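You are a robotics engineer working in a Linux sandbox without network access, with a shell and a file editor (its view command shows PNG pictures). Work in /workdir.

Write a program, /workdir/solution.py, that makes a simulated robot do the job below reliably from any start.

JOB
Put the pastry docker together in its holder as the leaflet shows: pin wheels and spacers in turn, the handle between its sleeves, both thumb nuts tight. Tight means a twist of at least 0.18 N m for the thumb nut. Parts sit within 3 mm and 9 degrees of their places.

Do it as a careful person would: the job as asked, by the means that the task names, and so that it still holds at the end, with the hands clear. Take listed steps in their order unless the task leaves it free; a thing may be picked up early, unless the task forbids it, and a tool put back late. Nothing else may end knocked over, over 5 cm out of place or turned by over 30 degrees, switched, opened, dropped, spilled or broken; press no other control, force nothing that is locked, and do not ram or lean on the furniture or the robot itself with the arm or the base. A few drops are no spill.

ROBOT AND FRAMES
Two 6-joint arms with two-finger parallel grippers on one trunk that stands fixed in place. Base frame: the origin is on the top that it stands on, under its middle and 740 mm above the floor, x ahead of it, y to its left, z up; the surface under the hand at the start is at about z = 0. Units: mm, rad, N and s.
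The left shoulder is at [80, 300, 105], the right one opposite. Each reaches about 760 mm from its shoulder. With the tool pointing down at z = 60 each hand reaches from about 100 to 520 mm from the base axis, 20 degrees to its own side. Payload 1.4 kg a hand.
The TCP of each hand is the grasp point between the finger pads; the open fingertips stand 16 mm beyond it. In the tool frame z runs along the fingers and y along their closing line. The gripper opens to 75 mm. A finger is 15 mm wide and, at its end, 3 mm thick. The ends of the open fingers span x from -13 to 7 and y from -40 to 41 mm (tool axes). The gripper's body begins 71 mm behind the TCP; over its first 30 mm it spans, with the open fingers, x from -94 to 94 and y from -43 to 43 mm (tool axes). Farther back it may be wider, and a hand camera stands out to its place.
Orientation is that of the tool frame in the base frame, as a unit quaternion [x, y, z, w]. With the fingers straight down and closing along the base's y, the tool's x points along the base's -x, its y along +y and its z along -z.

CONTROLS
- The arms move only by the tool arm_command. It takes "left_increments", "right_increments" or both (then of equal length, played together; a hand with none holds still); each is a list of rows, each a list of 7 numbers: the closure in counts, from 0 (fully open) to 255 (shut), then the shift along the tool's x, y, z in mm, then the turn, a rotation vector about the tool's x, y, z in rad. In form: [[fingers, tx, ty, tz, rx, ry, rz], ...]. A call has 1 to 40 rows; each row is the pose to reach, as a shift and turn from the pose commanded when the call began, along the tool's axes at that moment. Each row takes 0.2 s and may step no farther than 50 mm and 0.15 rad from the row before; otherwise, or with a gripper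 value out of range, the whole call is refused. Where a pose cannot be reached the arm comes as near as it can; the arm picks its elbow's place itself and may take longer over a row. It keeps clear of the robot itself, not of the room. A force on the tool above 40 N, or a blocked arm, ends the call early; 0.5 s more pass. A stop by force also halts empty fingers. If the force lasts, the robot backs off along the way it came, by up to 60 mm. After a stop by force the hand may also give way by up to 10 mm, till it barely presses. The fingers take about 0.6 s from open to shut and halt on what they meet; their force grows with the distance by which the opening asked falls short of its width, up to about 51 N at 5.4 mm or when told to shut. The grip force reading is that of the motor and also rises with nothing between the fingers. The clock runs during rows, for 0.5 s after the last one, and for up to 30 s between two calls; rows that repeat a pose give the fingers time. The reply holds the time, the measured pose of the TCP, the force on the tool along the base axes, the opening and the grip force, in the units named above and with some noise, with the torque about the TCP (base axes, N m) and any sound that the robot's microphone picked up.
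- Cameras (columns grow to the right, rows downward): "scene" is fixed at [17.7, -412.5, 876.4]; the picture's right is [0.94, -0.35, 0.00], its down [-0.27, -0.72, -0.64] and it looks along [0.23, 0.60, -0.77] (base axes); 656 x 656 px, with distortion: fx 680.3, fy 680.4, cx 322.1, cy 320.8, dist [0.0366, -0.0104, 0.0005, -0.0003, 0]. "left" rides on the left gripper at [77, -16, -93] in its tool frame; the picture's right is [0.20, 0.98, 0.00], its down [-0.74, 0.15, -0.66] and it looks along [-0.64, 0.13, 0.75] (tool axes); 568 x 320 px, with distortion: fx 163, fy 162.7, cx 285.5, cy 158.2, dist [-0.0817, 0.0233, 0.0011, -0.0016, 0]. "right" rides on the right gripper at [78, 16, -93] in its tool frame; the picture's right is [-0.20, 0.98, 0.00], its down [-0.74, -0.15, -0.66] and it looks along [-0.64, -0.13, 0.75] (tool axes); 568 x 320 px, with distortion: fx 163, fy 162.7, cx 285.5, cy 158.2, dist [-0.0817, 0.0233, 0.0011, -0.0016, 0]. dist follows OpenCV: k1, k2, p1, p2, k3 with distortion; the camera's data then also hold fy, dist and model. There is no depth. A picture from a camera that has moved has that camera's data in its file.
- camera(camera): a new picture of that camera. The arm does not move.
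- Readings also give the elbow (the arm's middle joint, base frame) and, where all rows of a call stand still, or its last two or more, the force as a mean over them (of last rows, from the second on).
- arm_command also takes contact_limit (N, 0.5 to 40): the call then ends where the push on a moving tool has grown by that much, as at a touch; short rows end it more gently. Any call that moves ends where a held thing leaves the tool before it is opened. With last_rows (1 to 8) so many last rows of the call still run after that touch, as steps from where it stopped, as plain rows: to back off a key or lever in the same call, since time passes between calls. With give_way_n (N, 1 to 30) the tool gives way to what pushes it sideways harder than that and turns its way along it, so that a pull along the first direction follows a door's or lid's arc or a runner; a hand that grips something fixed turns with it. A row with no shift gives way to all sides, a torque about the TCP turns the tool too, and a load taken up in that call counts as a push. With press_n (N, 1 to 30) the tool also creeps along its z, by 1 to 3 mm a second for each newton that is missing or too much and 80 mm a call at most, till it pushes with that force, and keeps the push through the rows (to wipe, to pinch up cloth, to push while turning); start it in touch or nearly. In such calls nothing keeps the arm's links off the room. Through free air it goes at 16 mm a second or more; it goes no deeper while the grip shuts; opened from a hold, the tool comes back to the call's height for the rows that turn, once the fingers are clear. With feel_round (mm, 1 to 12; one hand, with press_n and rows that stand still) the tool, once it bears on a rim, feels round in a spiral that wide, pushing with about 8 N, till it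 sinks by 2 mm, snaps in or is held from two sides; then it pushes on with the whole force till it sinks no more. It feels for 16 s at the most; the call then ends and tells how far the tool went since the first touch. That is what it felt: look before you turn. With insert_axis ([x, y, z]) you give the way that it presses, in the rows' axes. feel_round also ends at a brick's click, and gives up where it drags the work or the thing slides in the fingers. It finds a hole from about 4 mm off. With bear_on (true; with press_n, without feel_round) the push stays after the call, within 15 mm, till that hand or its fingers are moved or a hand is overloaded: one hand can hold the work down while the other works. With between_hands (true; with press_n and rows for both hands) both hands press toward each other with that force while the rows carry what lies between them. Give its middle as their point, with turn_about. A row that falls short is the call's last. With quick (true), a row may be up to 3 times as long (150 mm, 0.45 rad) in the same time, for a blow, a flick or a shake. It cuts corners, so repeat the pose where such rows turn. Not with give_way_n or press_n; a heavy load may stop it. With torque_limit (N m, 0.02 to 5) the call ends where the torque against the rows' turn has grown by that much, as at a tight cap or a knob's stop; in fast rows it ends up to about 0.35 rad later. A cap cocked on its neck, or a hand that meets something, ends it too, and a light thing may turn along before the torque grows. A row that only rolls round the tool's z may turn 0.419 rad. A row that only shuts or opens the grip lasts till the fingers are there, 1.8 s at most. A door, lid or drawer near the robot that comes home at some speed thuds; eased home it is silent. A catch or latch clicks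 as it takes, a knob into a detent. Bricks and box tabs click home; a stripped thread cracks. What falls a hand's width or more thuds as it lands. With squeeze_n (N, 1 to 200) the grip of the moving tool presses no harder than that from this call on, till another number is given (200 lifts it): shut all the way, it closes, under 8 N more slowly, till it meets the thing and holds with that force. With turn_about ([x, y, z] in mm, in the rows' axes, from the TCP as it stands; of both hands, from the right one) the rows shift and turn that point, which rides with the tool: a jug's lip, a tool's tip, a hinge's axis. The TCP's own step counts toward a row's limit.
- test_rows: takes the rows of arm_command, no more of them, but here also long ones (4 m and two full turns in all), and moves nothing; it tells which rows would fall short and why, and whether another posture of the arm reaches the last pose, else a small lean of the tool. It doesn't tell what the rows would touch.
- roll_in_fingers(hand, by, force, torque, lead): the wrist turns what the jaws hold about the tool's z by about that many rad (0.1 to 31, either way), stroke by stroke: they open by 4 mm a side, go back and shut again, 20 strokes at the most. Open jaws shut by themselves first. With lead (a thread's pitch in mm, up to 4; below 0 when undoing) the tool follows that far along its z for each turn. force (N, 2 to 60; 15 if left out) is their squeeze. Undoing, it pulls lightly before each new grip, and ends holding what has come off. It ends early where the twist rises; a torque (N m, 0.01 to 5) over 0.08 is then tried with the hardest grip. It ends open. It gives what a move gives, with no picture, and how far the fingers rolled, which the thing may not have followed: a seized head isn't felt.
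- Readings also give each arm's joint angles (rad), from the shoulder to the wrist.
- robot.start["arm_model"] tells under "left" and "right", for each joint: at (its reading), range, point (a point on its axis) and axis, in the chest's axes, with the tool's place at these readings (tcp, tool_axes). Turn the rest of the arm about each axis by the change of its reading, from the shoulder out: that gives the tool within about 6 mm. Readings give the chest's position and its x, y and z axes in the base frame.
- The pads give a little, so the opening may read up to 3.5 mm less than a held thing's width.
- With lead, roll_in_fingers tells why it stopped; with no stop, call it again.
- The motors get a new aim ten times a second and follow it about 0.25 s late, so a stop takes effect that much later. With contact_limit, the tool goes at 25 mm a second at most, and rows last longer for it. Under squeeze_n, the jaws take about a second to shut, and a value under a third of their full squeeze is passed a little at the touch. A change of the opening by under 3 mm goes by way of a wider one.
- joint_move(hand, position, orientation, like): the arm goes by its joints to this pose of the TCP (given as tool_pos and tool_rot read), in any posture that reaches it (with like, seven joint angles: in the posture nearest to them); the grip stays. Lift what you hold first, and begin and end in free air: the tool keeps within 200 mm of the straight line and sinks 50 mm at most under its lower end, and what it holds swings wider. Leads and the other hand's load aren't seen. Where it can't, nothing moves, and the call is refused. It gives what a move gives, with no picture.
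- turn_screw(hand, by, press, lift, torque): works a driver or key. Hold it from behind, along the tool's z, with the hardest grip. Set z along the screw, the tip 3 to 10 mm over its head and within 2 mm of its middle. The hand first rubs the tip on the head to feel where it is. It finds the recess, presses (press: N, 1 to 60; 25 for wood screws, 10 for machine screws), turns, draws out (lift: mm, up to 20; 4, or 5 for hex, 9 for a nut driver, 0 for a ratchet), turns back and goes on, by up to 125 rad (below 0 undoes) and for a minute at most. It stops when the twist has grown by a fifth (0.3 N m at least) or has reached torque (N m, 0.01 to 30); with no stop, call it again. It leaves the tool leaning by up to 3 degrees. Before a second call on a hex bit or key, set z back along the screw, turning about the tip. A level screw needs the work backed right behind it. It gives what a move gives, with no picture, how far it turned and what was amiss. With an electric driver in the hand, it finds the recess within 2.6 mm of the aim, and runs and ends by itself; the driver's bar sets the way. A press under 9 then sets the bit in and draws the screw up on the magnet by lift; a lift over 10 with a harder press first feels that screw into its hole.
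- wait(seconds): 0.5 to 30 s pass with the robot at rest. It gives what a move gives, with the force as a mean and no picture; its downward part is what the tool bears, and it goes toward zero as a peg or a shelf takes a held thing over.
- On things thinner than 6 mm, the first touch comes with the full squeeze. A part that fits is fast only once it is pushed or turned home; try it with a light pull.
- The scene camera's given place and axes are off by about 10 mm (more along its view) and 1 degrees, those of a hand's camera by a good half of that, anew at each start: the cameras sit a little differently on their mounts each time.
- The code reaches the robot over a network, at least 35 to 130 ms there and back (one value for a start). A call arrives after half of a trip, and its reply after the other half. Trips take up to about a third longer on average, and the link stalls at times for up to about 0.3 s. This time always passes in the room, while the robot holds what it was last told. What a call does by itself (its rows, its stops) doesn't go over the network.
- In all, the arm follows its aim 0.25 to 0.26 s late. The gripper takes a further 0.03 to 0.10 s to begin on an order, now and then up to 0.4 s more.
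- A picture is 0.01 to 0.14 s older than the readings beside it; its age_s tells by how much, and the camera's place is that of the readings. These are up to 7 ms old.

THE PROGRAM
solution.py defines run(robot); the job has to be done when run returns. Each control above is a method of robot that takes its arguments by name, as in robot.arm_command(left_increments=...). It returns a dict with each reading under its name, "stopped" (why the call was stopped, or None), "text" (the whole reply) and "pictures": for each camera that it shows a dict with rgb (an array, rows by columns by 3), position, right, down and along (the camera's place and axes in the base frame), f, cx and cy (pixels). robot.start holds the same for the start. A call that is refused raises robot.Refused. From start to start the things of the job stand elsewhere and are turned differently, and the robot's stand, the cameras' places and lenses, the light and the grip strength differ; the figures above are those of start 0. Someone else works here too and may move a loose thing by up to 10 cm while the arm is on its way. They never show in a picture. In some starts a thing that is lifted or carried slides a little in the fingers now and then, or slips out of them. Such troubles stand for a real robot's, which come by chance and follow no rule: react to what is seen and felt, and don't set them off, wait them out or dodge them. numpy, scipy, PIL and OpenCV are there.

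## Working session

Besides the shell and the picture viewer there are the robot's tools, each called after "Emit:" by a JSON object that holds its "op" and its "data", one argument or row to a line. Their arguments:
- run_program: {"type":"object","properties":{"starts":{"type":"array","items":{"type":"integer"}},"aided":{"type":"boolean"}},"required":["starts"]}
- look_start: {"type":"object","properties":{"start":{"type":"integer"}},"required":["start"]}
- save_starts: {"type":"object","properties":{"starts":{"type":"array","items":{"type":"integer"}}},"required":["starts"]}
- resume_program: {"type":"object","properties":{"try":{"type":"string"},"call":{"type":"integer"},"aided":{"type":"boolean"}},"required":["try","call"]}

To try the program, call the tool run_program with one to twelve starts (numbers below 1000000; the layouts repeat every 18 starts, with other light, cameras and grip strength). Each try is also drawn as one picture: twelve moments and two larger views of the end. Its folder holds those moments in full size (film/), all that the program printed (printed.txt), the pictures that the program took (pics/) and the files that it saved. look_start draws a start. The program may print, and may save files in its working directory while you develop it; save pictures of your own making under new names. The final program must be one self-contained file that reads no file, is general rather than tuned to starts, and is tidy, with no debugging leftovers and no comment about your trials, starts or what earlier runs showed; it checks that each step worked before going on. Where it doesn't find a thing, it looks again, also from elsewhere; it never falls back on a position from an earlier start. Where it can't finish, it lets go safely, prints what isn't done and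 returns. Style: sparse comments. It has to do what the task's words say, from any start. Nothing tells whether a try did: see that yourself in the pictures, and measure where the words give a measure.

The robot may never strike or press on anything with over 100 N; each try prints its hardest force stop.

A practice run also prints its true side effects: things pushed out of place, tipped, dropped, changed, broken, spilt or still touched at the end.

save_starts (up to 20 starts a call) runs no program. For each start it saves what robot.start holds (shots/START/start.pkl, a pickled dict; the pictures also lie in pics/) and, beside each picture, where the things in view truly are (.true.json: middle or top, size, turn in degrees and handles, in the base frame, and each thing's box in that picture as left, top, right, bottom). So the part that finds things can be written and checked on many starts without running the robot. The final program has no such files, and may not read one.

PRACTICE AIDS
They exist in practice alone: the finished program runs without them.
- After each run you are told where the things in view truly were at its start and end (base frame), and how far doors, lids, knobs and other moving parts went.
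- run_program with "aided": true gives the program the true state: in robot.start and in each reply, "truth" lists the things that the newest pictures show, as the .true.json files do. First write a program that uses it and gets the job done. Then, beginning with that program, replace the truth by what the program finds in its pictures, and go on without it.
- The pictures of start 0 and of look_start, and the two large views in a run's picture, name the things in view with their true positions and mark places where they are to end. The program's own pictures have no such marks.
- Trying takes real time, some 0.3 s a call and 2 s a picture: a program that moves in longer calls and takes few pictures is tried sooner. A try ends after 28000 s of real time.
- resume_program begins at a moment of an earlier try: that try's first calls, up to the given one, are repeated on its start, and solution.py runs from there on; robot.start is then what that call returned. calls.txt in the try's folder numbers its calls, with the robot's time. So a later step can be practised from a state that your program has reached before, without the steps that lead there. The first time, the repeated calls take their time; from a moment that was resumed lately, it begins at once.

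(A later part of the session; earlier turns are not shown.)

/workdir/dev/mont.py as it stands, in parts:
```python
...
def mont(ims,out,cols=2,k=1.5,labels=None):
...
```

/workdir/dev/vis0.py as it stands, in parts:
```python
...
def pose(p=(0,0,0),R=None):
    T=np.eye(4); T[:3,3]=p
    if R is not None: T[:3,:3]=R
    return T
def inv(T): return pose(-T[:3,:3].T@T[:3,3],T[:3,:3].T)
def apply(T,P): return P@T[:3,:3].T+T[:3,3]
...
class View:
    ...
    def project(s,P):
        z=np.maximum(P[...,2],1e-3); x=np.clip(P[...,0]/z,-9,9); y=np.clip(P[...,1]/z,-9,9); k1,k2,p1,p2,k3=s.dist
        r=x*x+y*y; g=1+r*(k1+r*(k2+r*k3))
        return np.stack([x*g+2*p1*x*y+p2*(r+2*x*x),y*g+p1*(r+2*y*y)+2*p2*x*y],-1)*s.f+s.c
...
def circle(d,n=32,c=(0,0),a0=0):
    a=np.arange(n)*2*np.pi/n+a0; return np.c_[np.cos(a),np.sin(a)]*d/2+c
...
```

View /workdir/v/a.png

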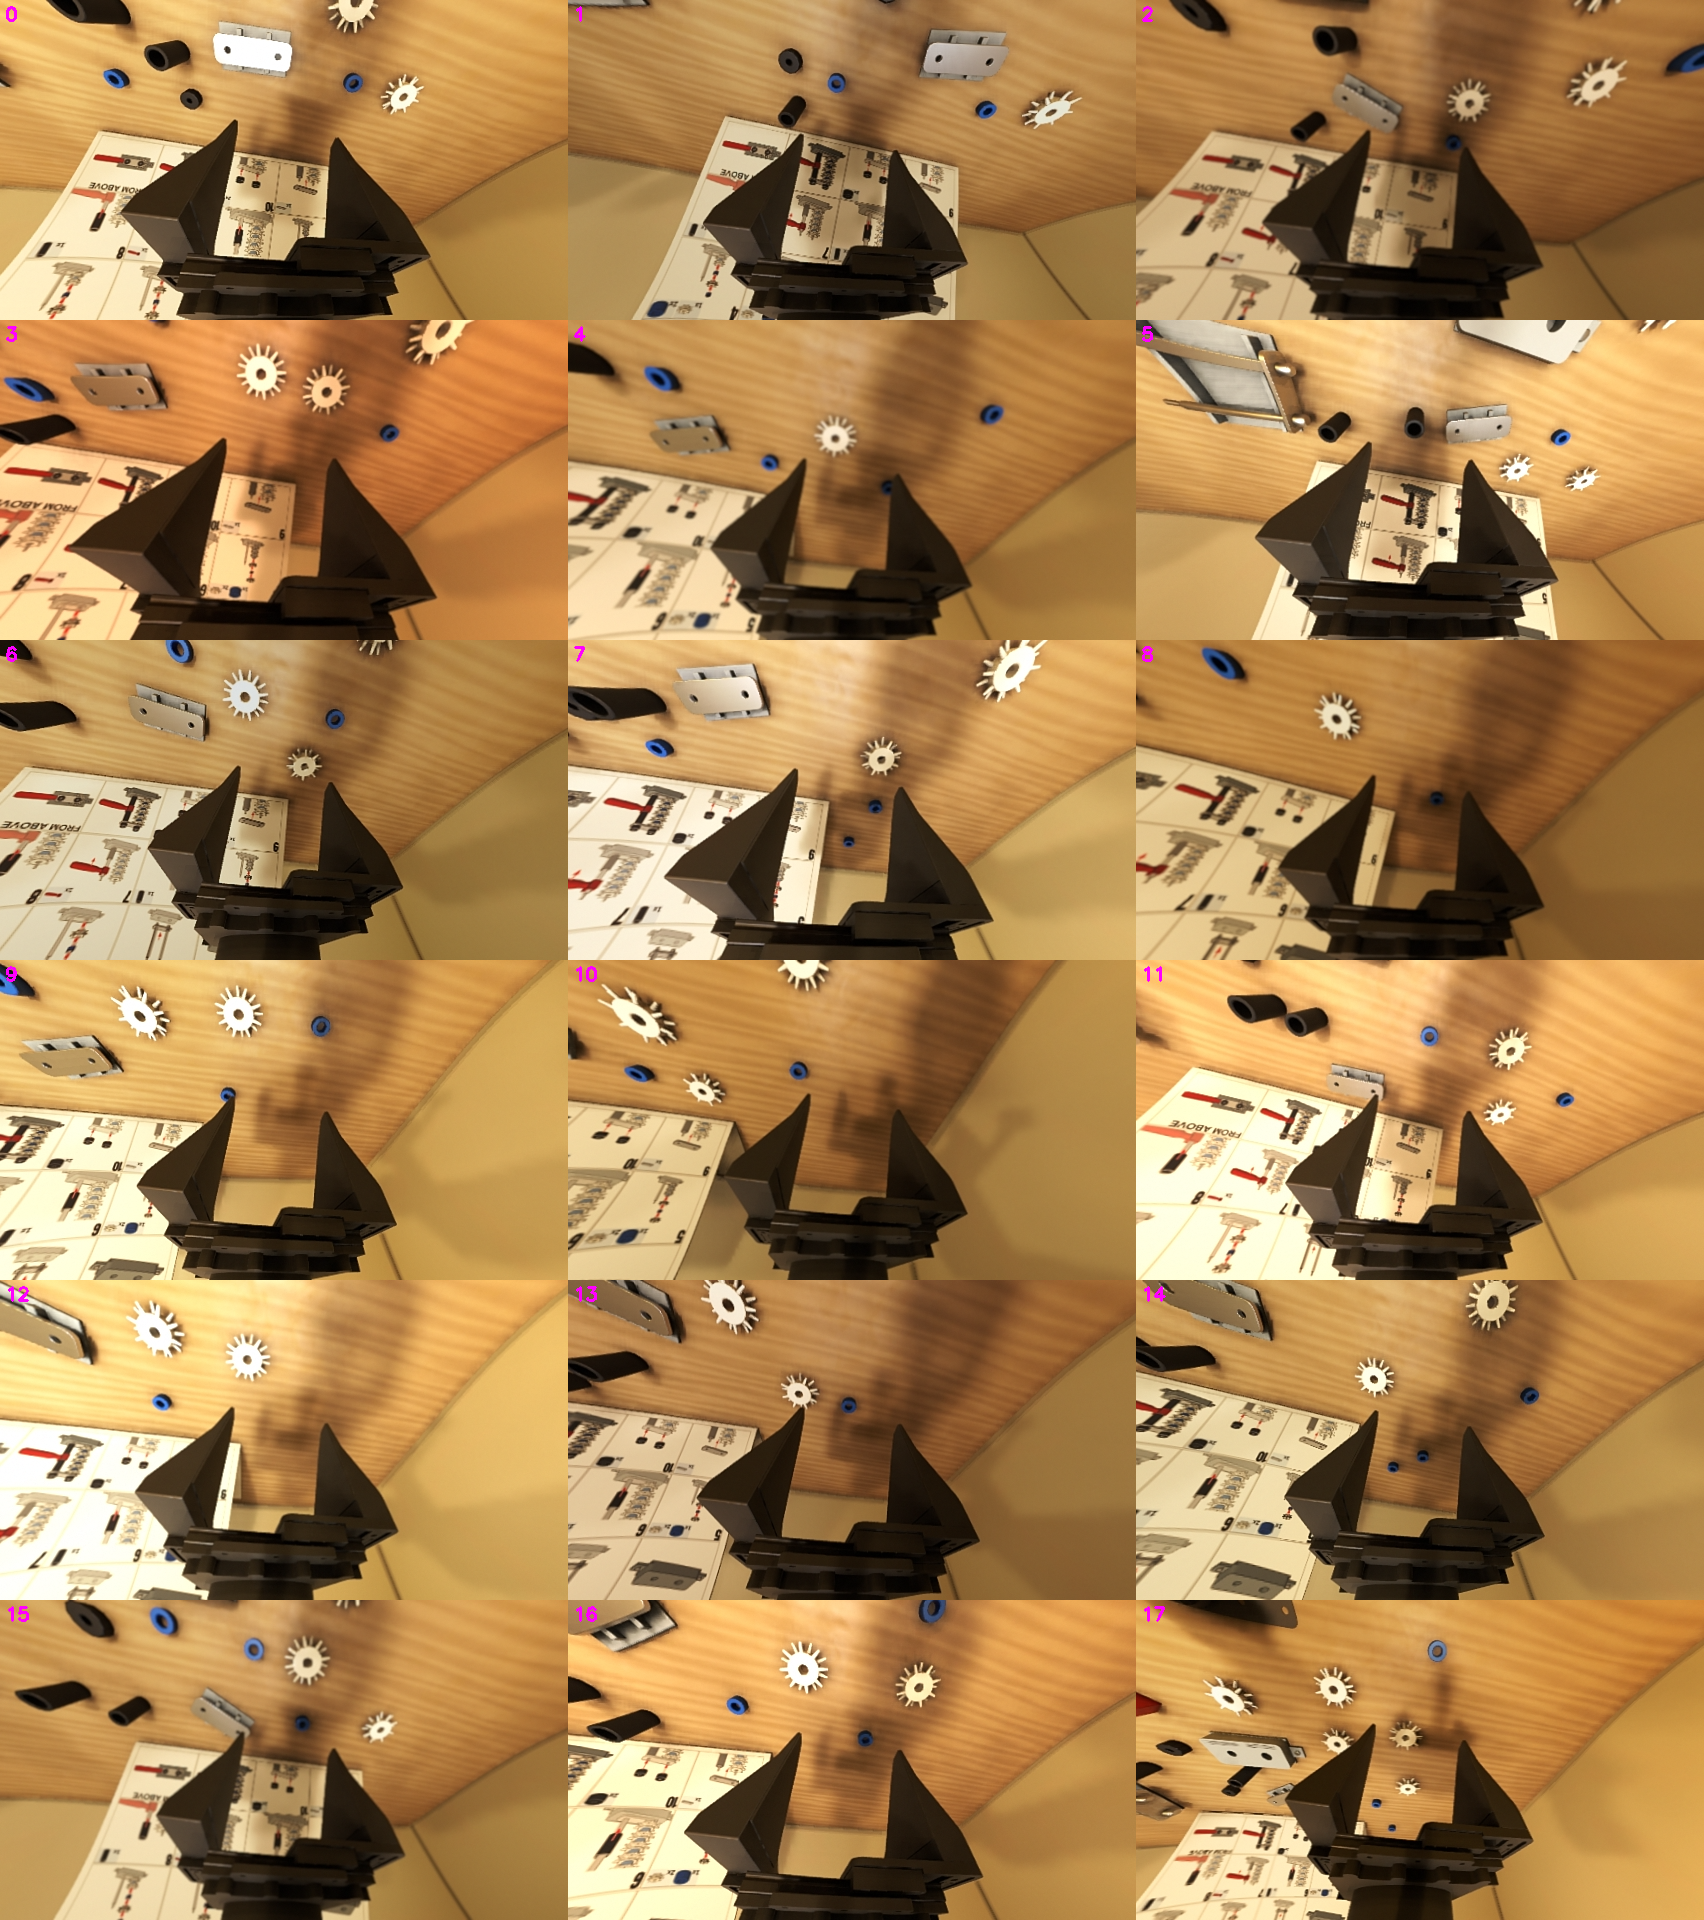

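View /workdir/v/b.png

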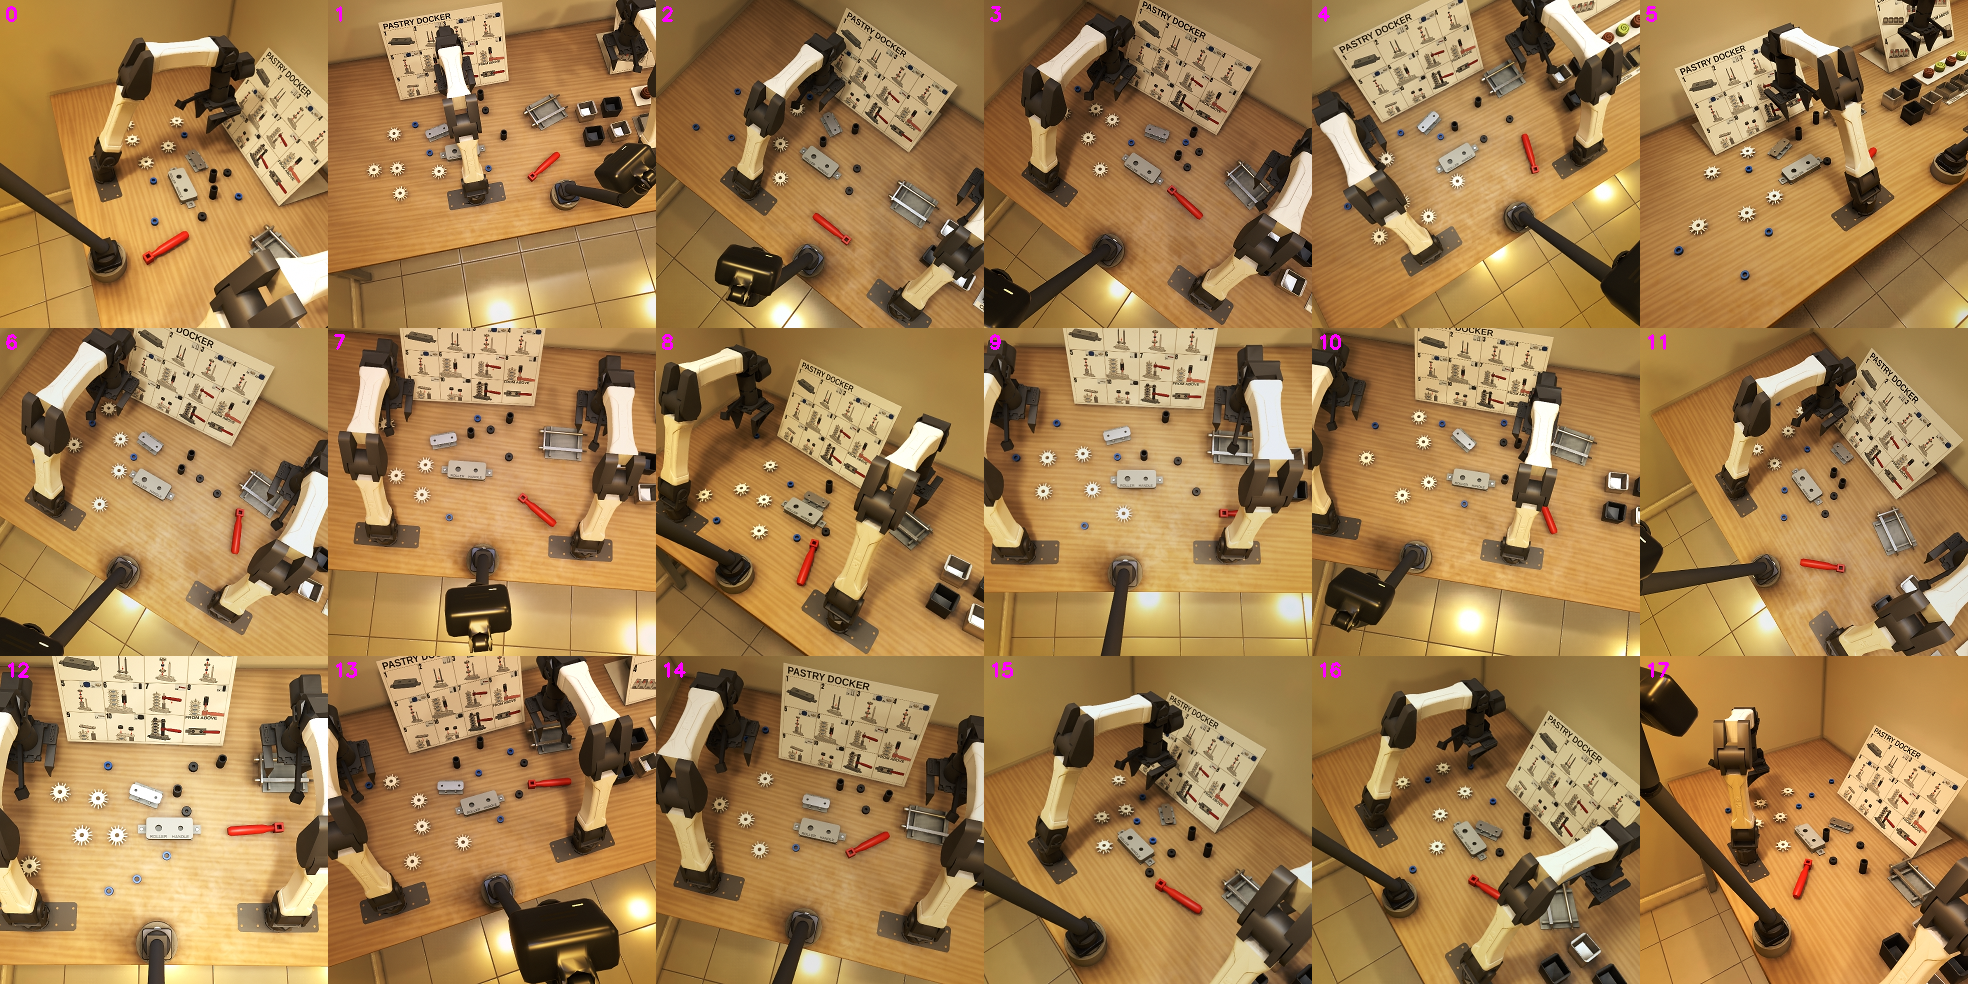

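```bash
cd /workdir; ls runs/011_start12/pics runs/019_start12/pics| grep png | tr '\n' ' '; ls runs/019_start12/film | head -20; cat dev/fing1.py; ls v
```

```text
171_left.png 172_right.png 175_left.png 176_right.png 178_right.png 180_right.png 200_left.png 201_right.png 203_left.png 204_right.png 206_right.png 208_right.png 228_left.png 229_right.png 232_left.png 233_right.png 235_right.png 238_right.png 258_left.png 259_right.png 264_left.png 265_right.png 267_right.png 269_right.png 345_right.png 360_right.png 362_right.png 367_right.png 369_left.png 371_left.png 374_left.png 380_left.png 386_left.png 393_left.png 399_left.png 406_left.png 412_left.png 418_left.png 425_left.png 431_left.png 437_left.png 443_left.png 448_left.png 454_left.png 460_left.png 466_left.png 472_left.png 479_left.png 485_left.png 00_348s.png
01_367s.png
02_386s.png
03_386s.png
04_407s.png
05_431s.png
06_453s.png
07_479s.png
08_504s.png
09_504s.png
10_534s.png
11_543s.png
import os; os.environ['OMP_NUM_THREADS']='1'; os.environ['OPENBLAS_NUM_THREADS']='1'
from ba import *
from scipy.optimize import least_squares
# tips in start pictures
rows=[]
for s in range(18):
    d=pickle.load(open(f'../shots/{s}/start.pkl','rb'))
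    for h in('left','right'):
        v=View(d['pictures'][h]); g=v.img.max(2); m=(g<85).astype(np.uint8); m=cv2.morphologyEx(m,cv2.MORPH_OPEN,np.ones((2,2)))
        n,lab=cv2.connectedComponents(m); m=lab==lab[285,284]; tips=[]
        for a,b in((200,280),(290,370)):
            ys,xs=np.nonzero(m[:,a:b]); y=ys.min(); tips.append([xs[ys<=y+1].mean()+a,y-.5])
        r=v.rays(np.array(tips)); tool=pose(d[h+'_tool_pos'],Ro.from_quat(d[h+'_tool_rot']).as_matrix()); M=inv(tool)@v.T; r=r@M[:3,:3].T
        A=np.c_[-r[0],r[1]]; t=np.linalg.lstsq(A,[0,76.5,0],rcond=None)[0]; p=M[:3,3]+r*t[:,None]
        print(s,h,np.ravel(tips),p.mean(0),p[1]-p[0]); rows.append(p.mean(0)*[1,1 if h=='right' else -1,1])
print(np.median(rows,0),np.std(rows,0))
a.png
b.png
c.png
m0.png
m1.png
m2.png
```

```bash
cd /workdir; python3 - <<'E'
import cv2,sys,glob
sys.path.insert(0,'dev')
from mont import mont
f=['runs/019_start12/pics/369_left.png','runs/019_start12/pics/380_left.png','runs/019_start12/pics/367_right.png','runs/011_start12/pics/172_right.png','runs/011_start12/pics/175_left.png','runs/011_start12/pics/264_left.png']
mont([cv2.imread(x) for x in f],'v/a.png',2,1.6)
print(cv2.imread('runs/019_start12/film/03_386s.png').shape)
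E
cd dev; python3 fing1.py | tail -12
```

```text
(400, 640, 3)
12 right [234.76 119.5  325.29 127.5 ] [15.41 -3.28 23.02] [-16.96  71.1   -9.83]
13 left [234.22 128.5  343.67 133.5 ] [20.36 -0.26  2.36] [ 8.43 75.19  5.2 ]
13 right [234.26 125.5  300.08 121.5 ] [ -6.97 -22.46  70.22] [-8.09 75.37 -4.44]
14 left [240.5  131.5  333.78 146.5 ] [ 6.69  1.58 14.67] [ 0.73 76.49  0.48]
14 right [240.5 151.5 330.2 136.5] [-0.04 -2.46 16.02] [-0.04 76.5  -0.03]
15 left [242.  133.5 334.5 149.5] [ 4.97  3.65 13.8 ] [-0.13 76.5  -0.09]
15 right [237.5  143.5  335.38 126.5 ] [12.56  1.63 11.26] [ 0.18 76.5   0.11]
16 left [231.  134.5 332.  150.5] [ 8.86 -4.26  5.13] [ 0.63 76.49  0.44]
16 right [239.86 148.5  337.5  131.5 ] [6.88 1.04 9.32] [ 0.32 76.5   0.22]
17 left [237.71 125.5  328.71 140.5 ] [ 7.24 -2.6  20.91] [ 0.64 76.49  0.4 ]
17 right [238.5  144.5  335.29 127.5 ] [ 9.32  0.1  12.01] [ 0.25 76.5   0.16]
[ 9.09  2.63 11.98] [12.14  5.87 22.3 ]
```

View /workdir/v/a.png

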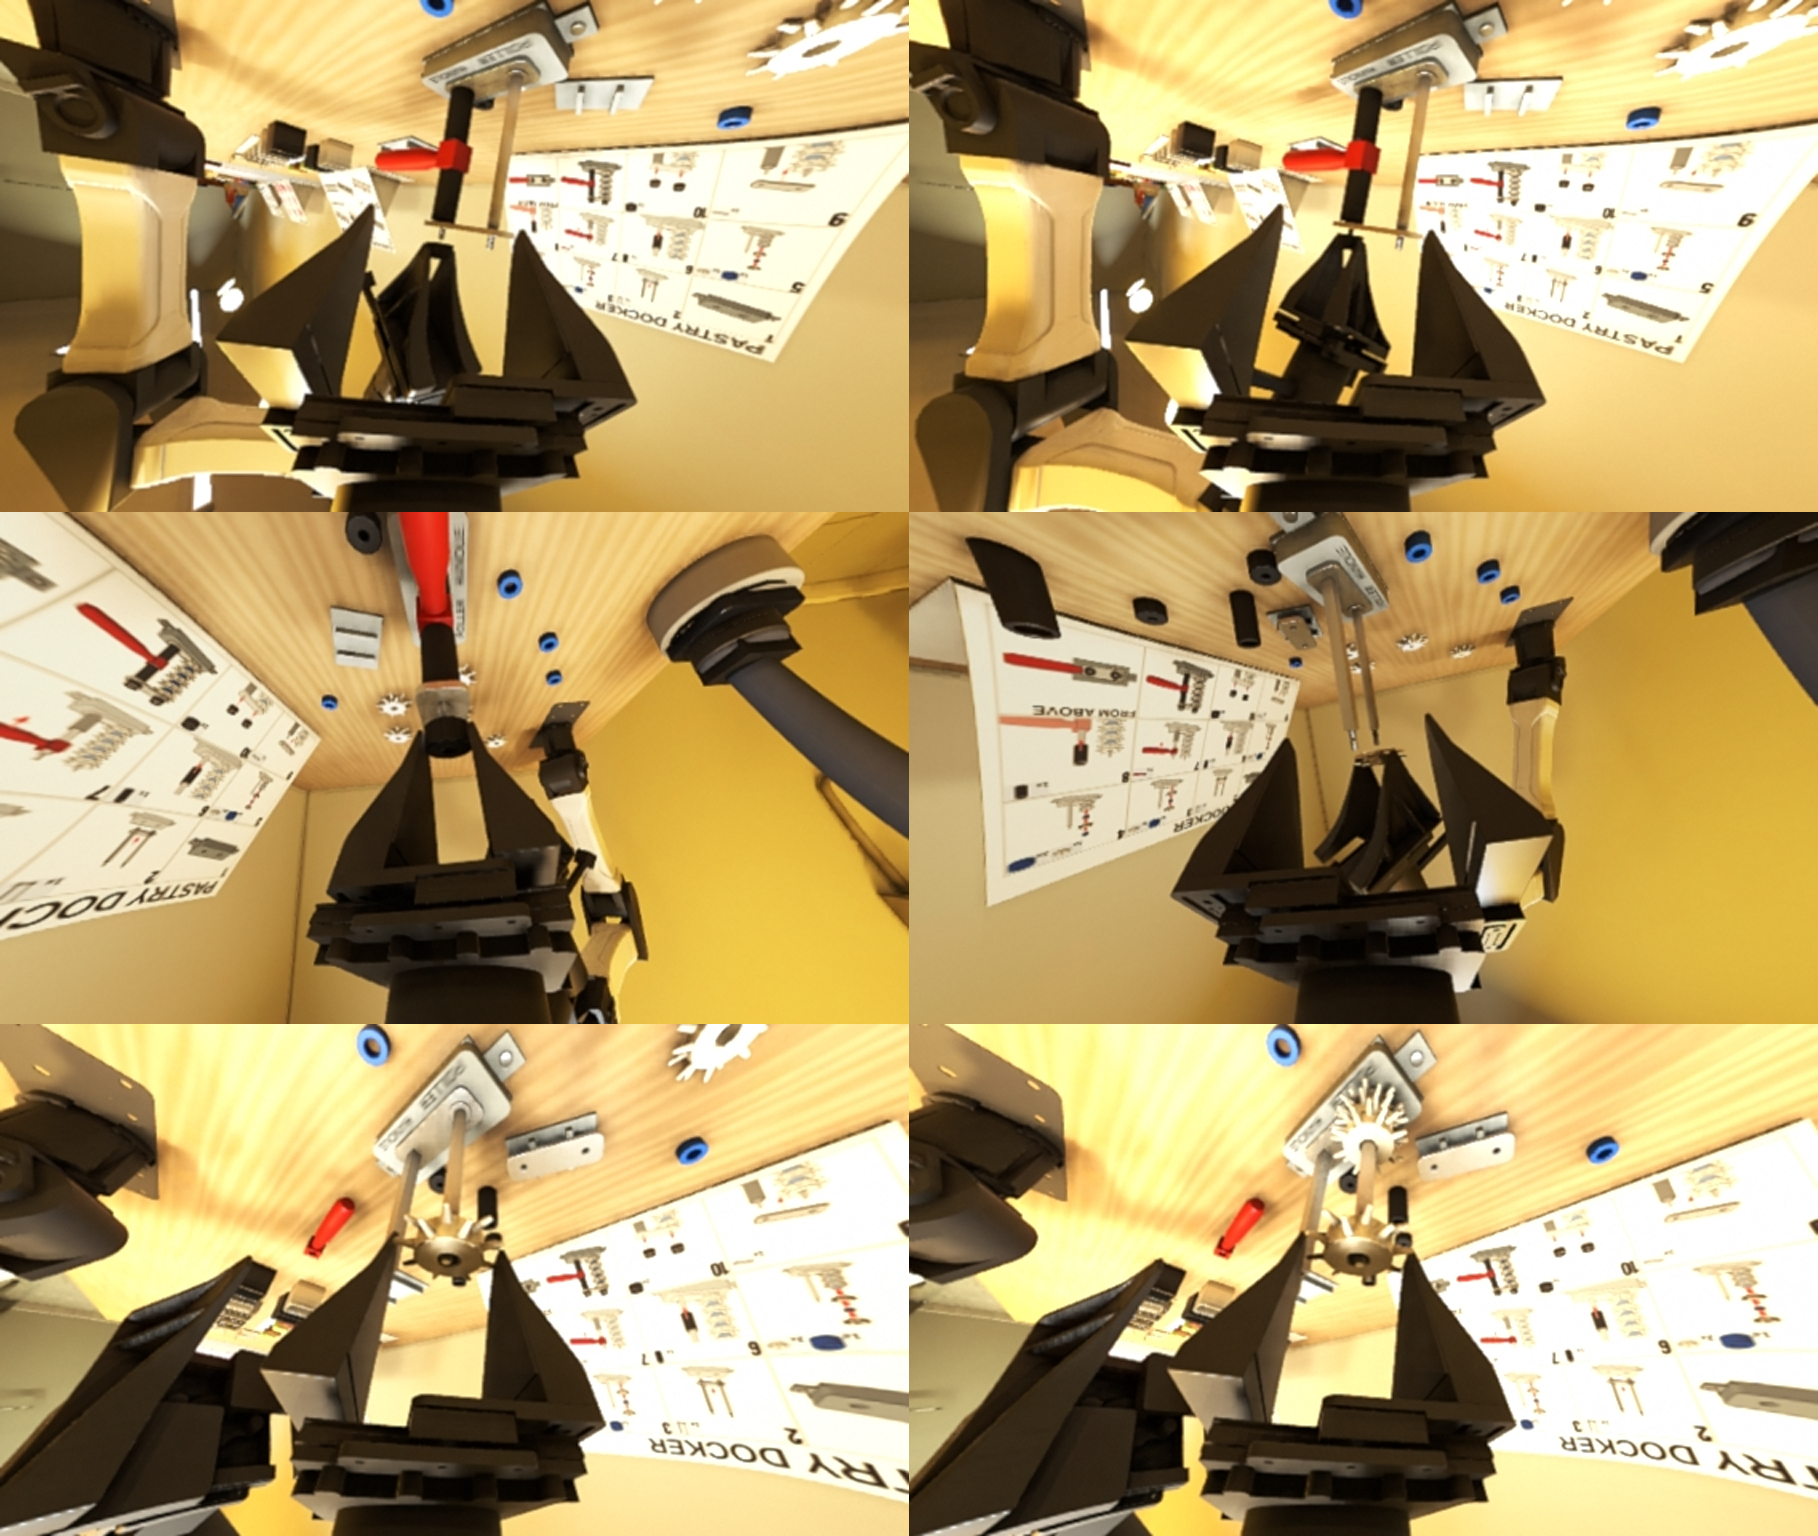

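View /workdir/runs/019_start12/film/03_386s.png

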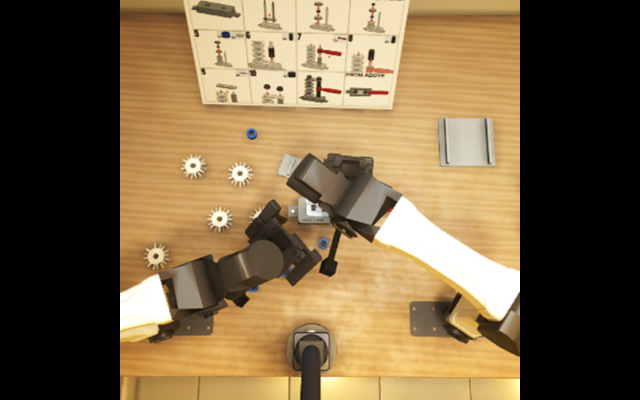

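```bash
cd /workdir; cat > /tmp/hm.py <<'E'
import cv2,sys,pickle,numpy as np
sys.path.insert(0,'/workdir/dev')
from mont import mont
from vis0 import *
from kin0 import Ro
ims=[]
for s,h in((0,'left'),(8,'left'),(8,'right'),(16,'left'),(15,'left'),(9,'right'),(4,'right'),(12,'left')):
    d=pickle.load(open(f'/workdir/shots/{s}/start.pkl','rb')); v=View(d['pictures']['scene']); T=inv(v.T)@pose(d[h+'_tool_pos'],Ro.from_quat(d[h+'_tool_rot']).as_matrix())
    c=v.project(apply(T,np.array([-10,0,-90.]))); k=3; g=(255*(v.rgb[:,:,::-1]/255.)**.55).astype(np.uint8); im=cv2.resize(g,None,fx=k,fy=k,interpolation=cv2.INTER_CUBIC)
    for P in([0,0,0],[7,38,15],[7,-38,15],[77,-16 if h=='left' else 16,-93],[-94,43,-71],[-94,-43,-71],[6,43,-71],[6,-43,-71],[-44,0,-131],[-44,0,-200]):
        u=(v.project(apply(T,np.array(P,float)))+.5)*k; cv2.circle(im,tuple(map(int,u)),3,(0,255,0),-1)
    im=np.pad(im,((400,400),(400,400),(0,0))); x,y=(c*k+400).astype(int); ims.append(im[y-270:y+270,x-240:x+240])
mont(ims,'/workdir/v/a.png',4,1)
E
python3 /tmp/hm.py
```

```text
(no output)
```

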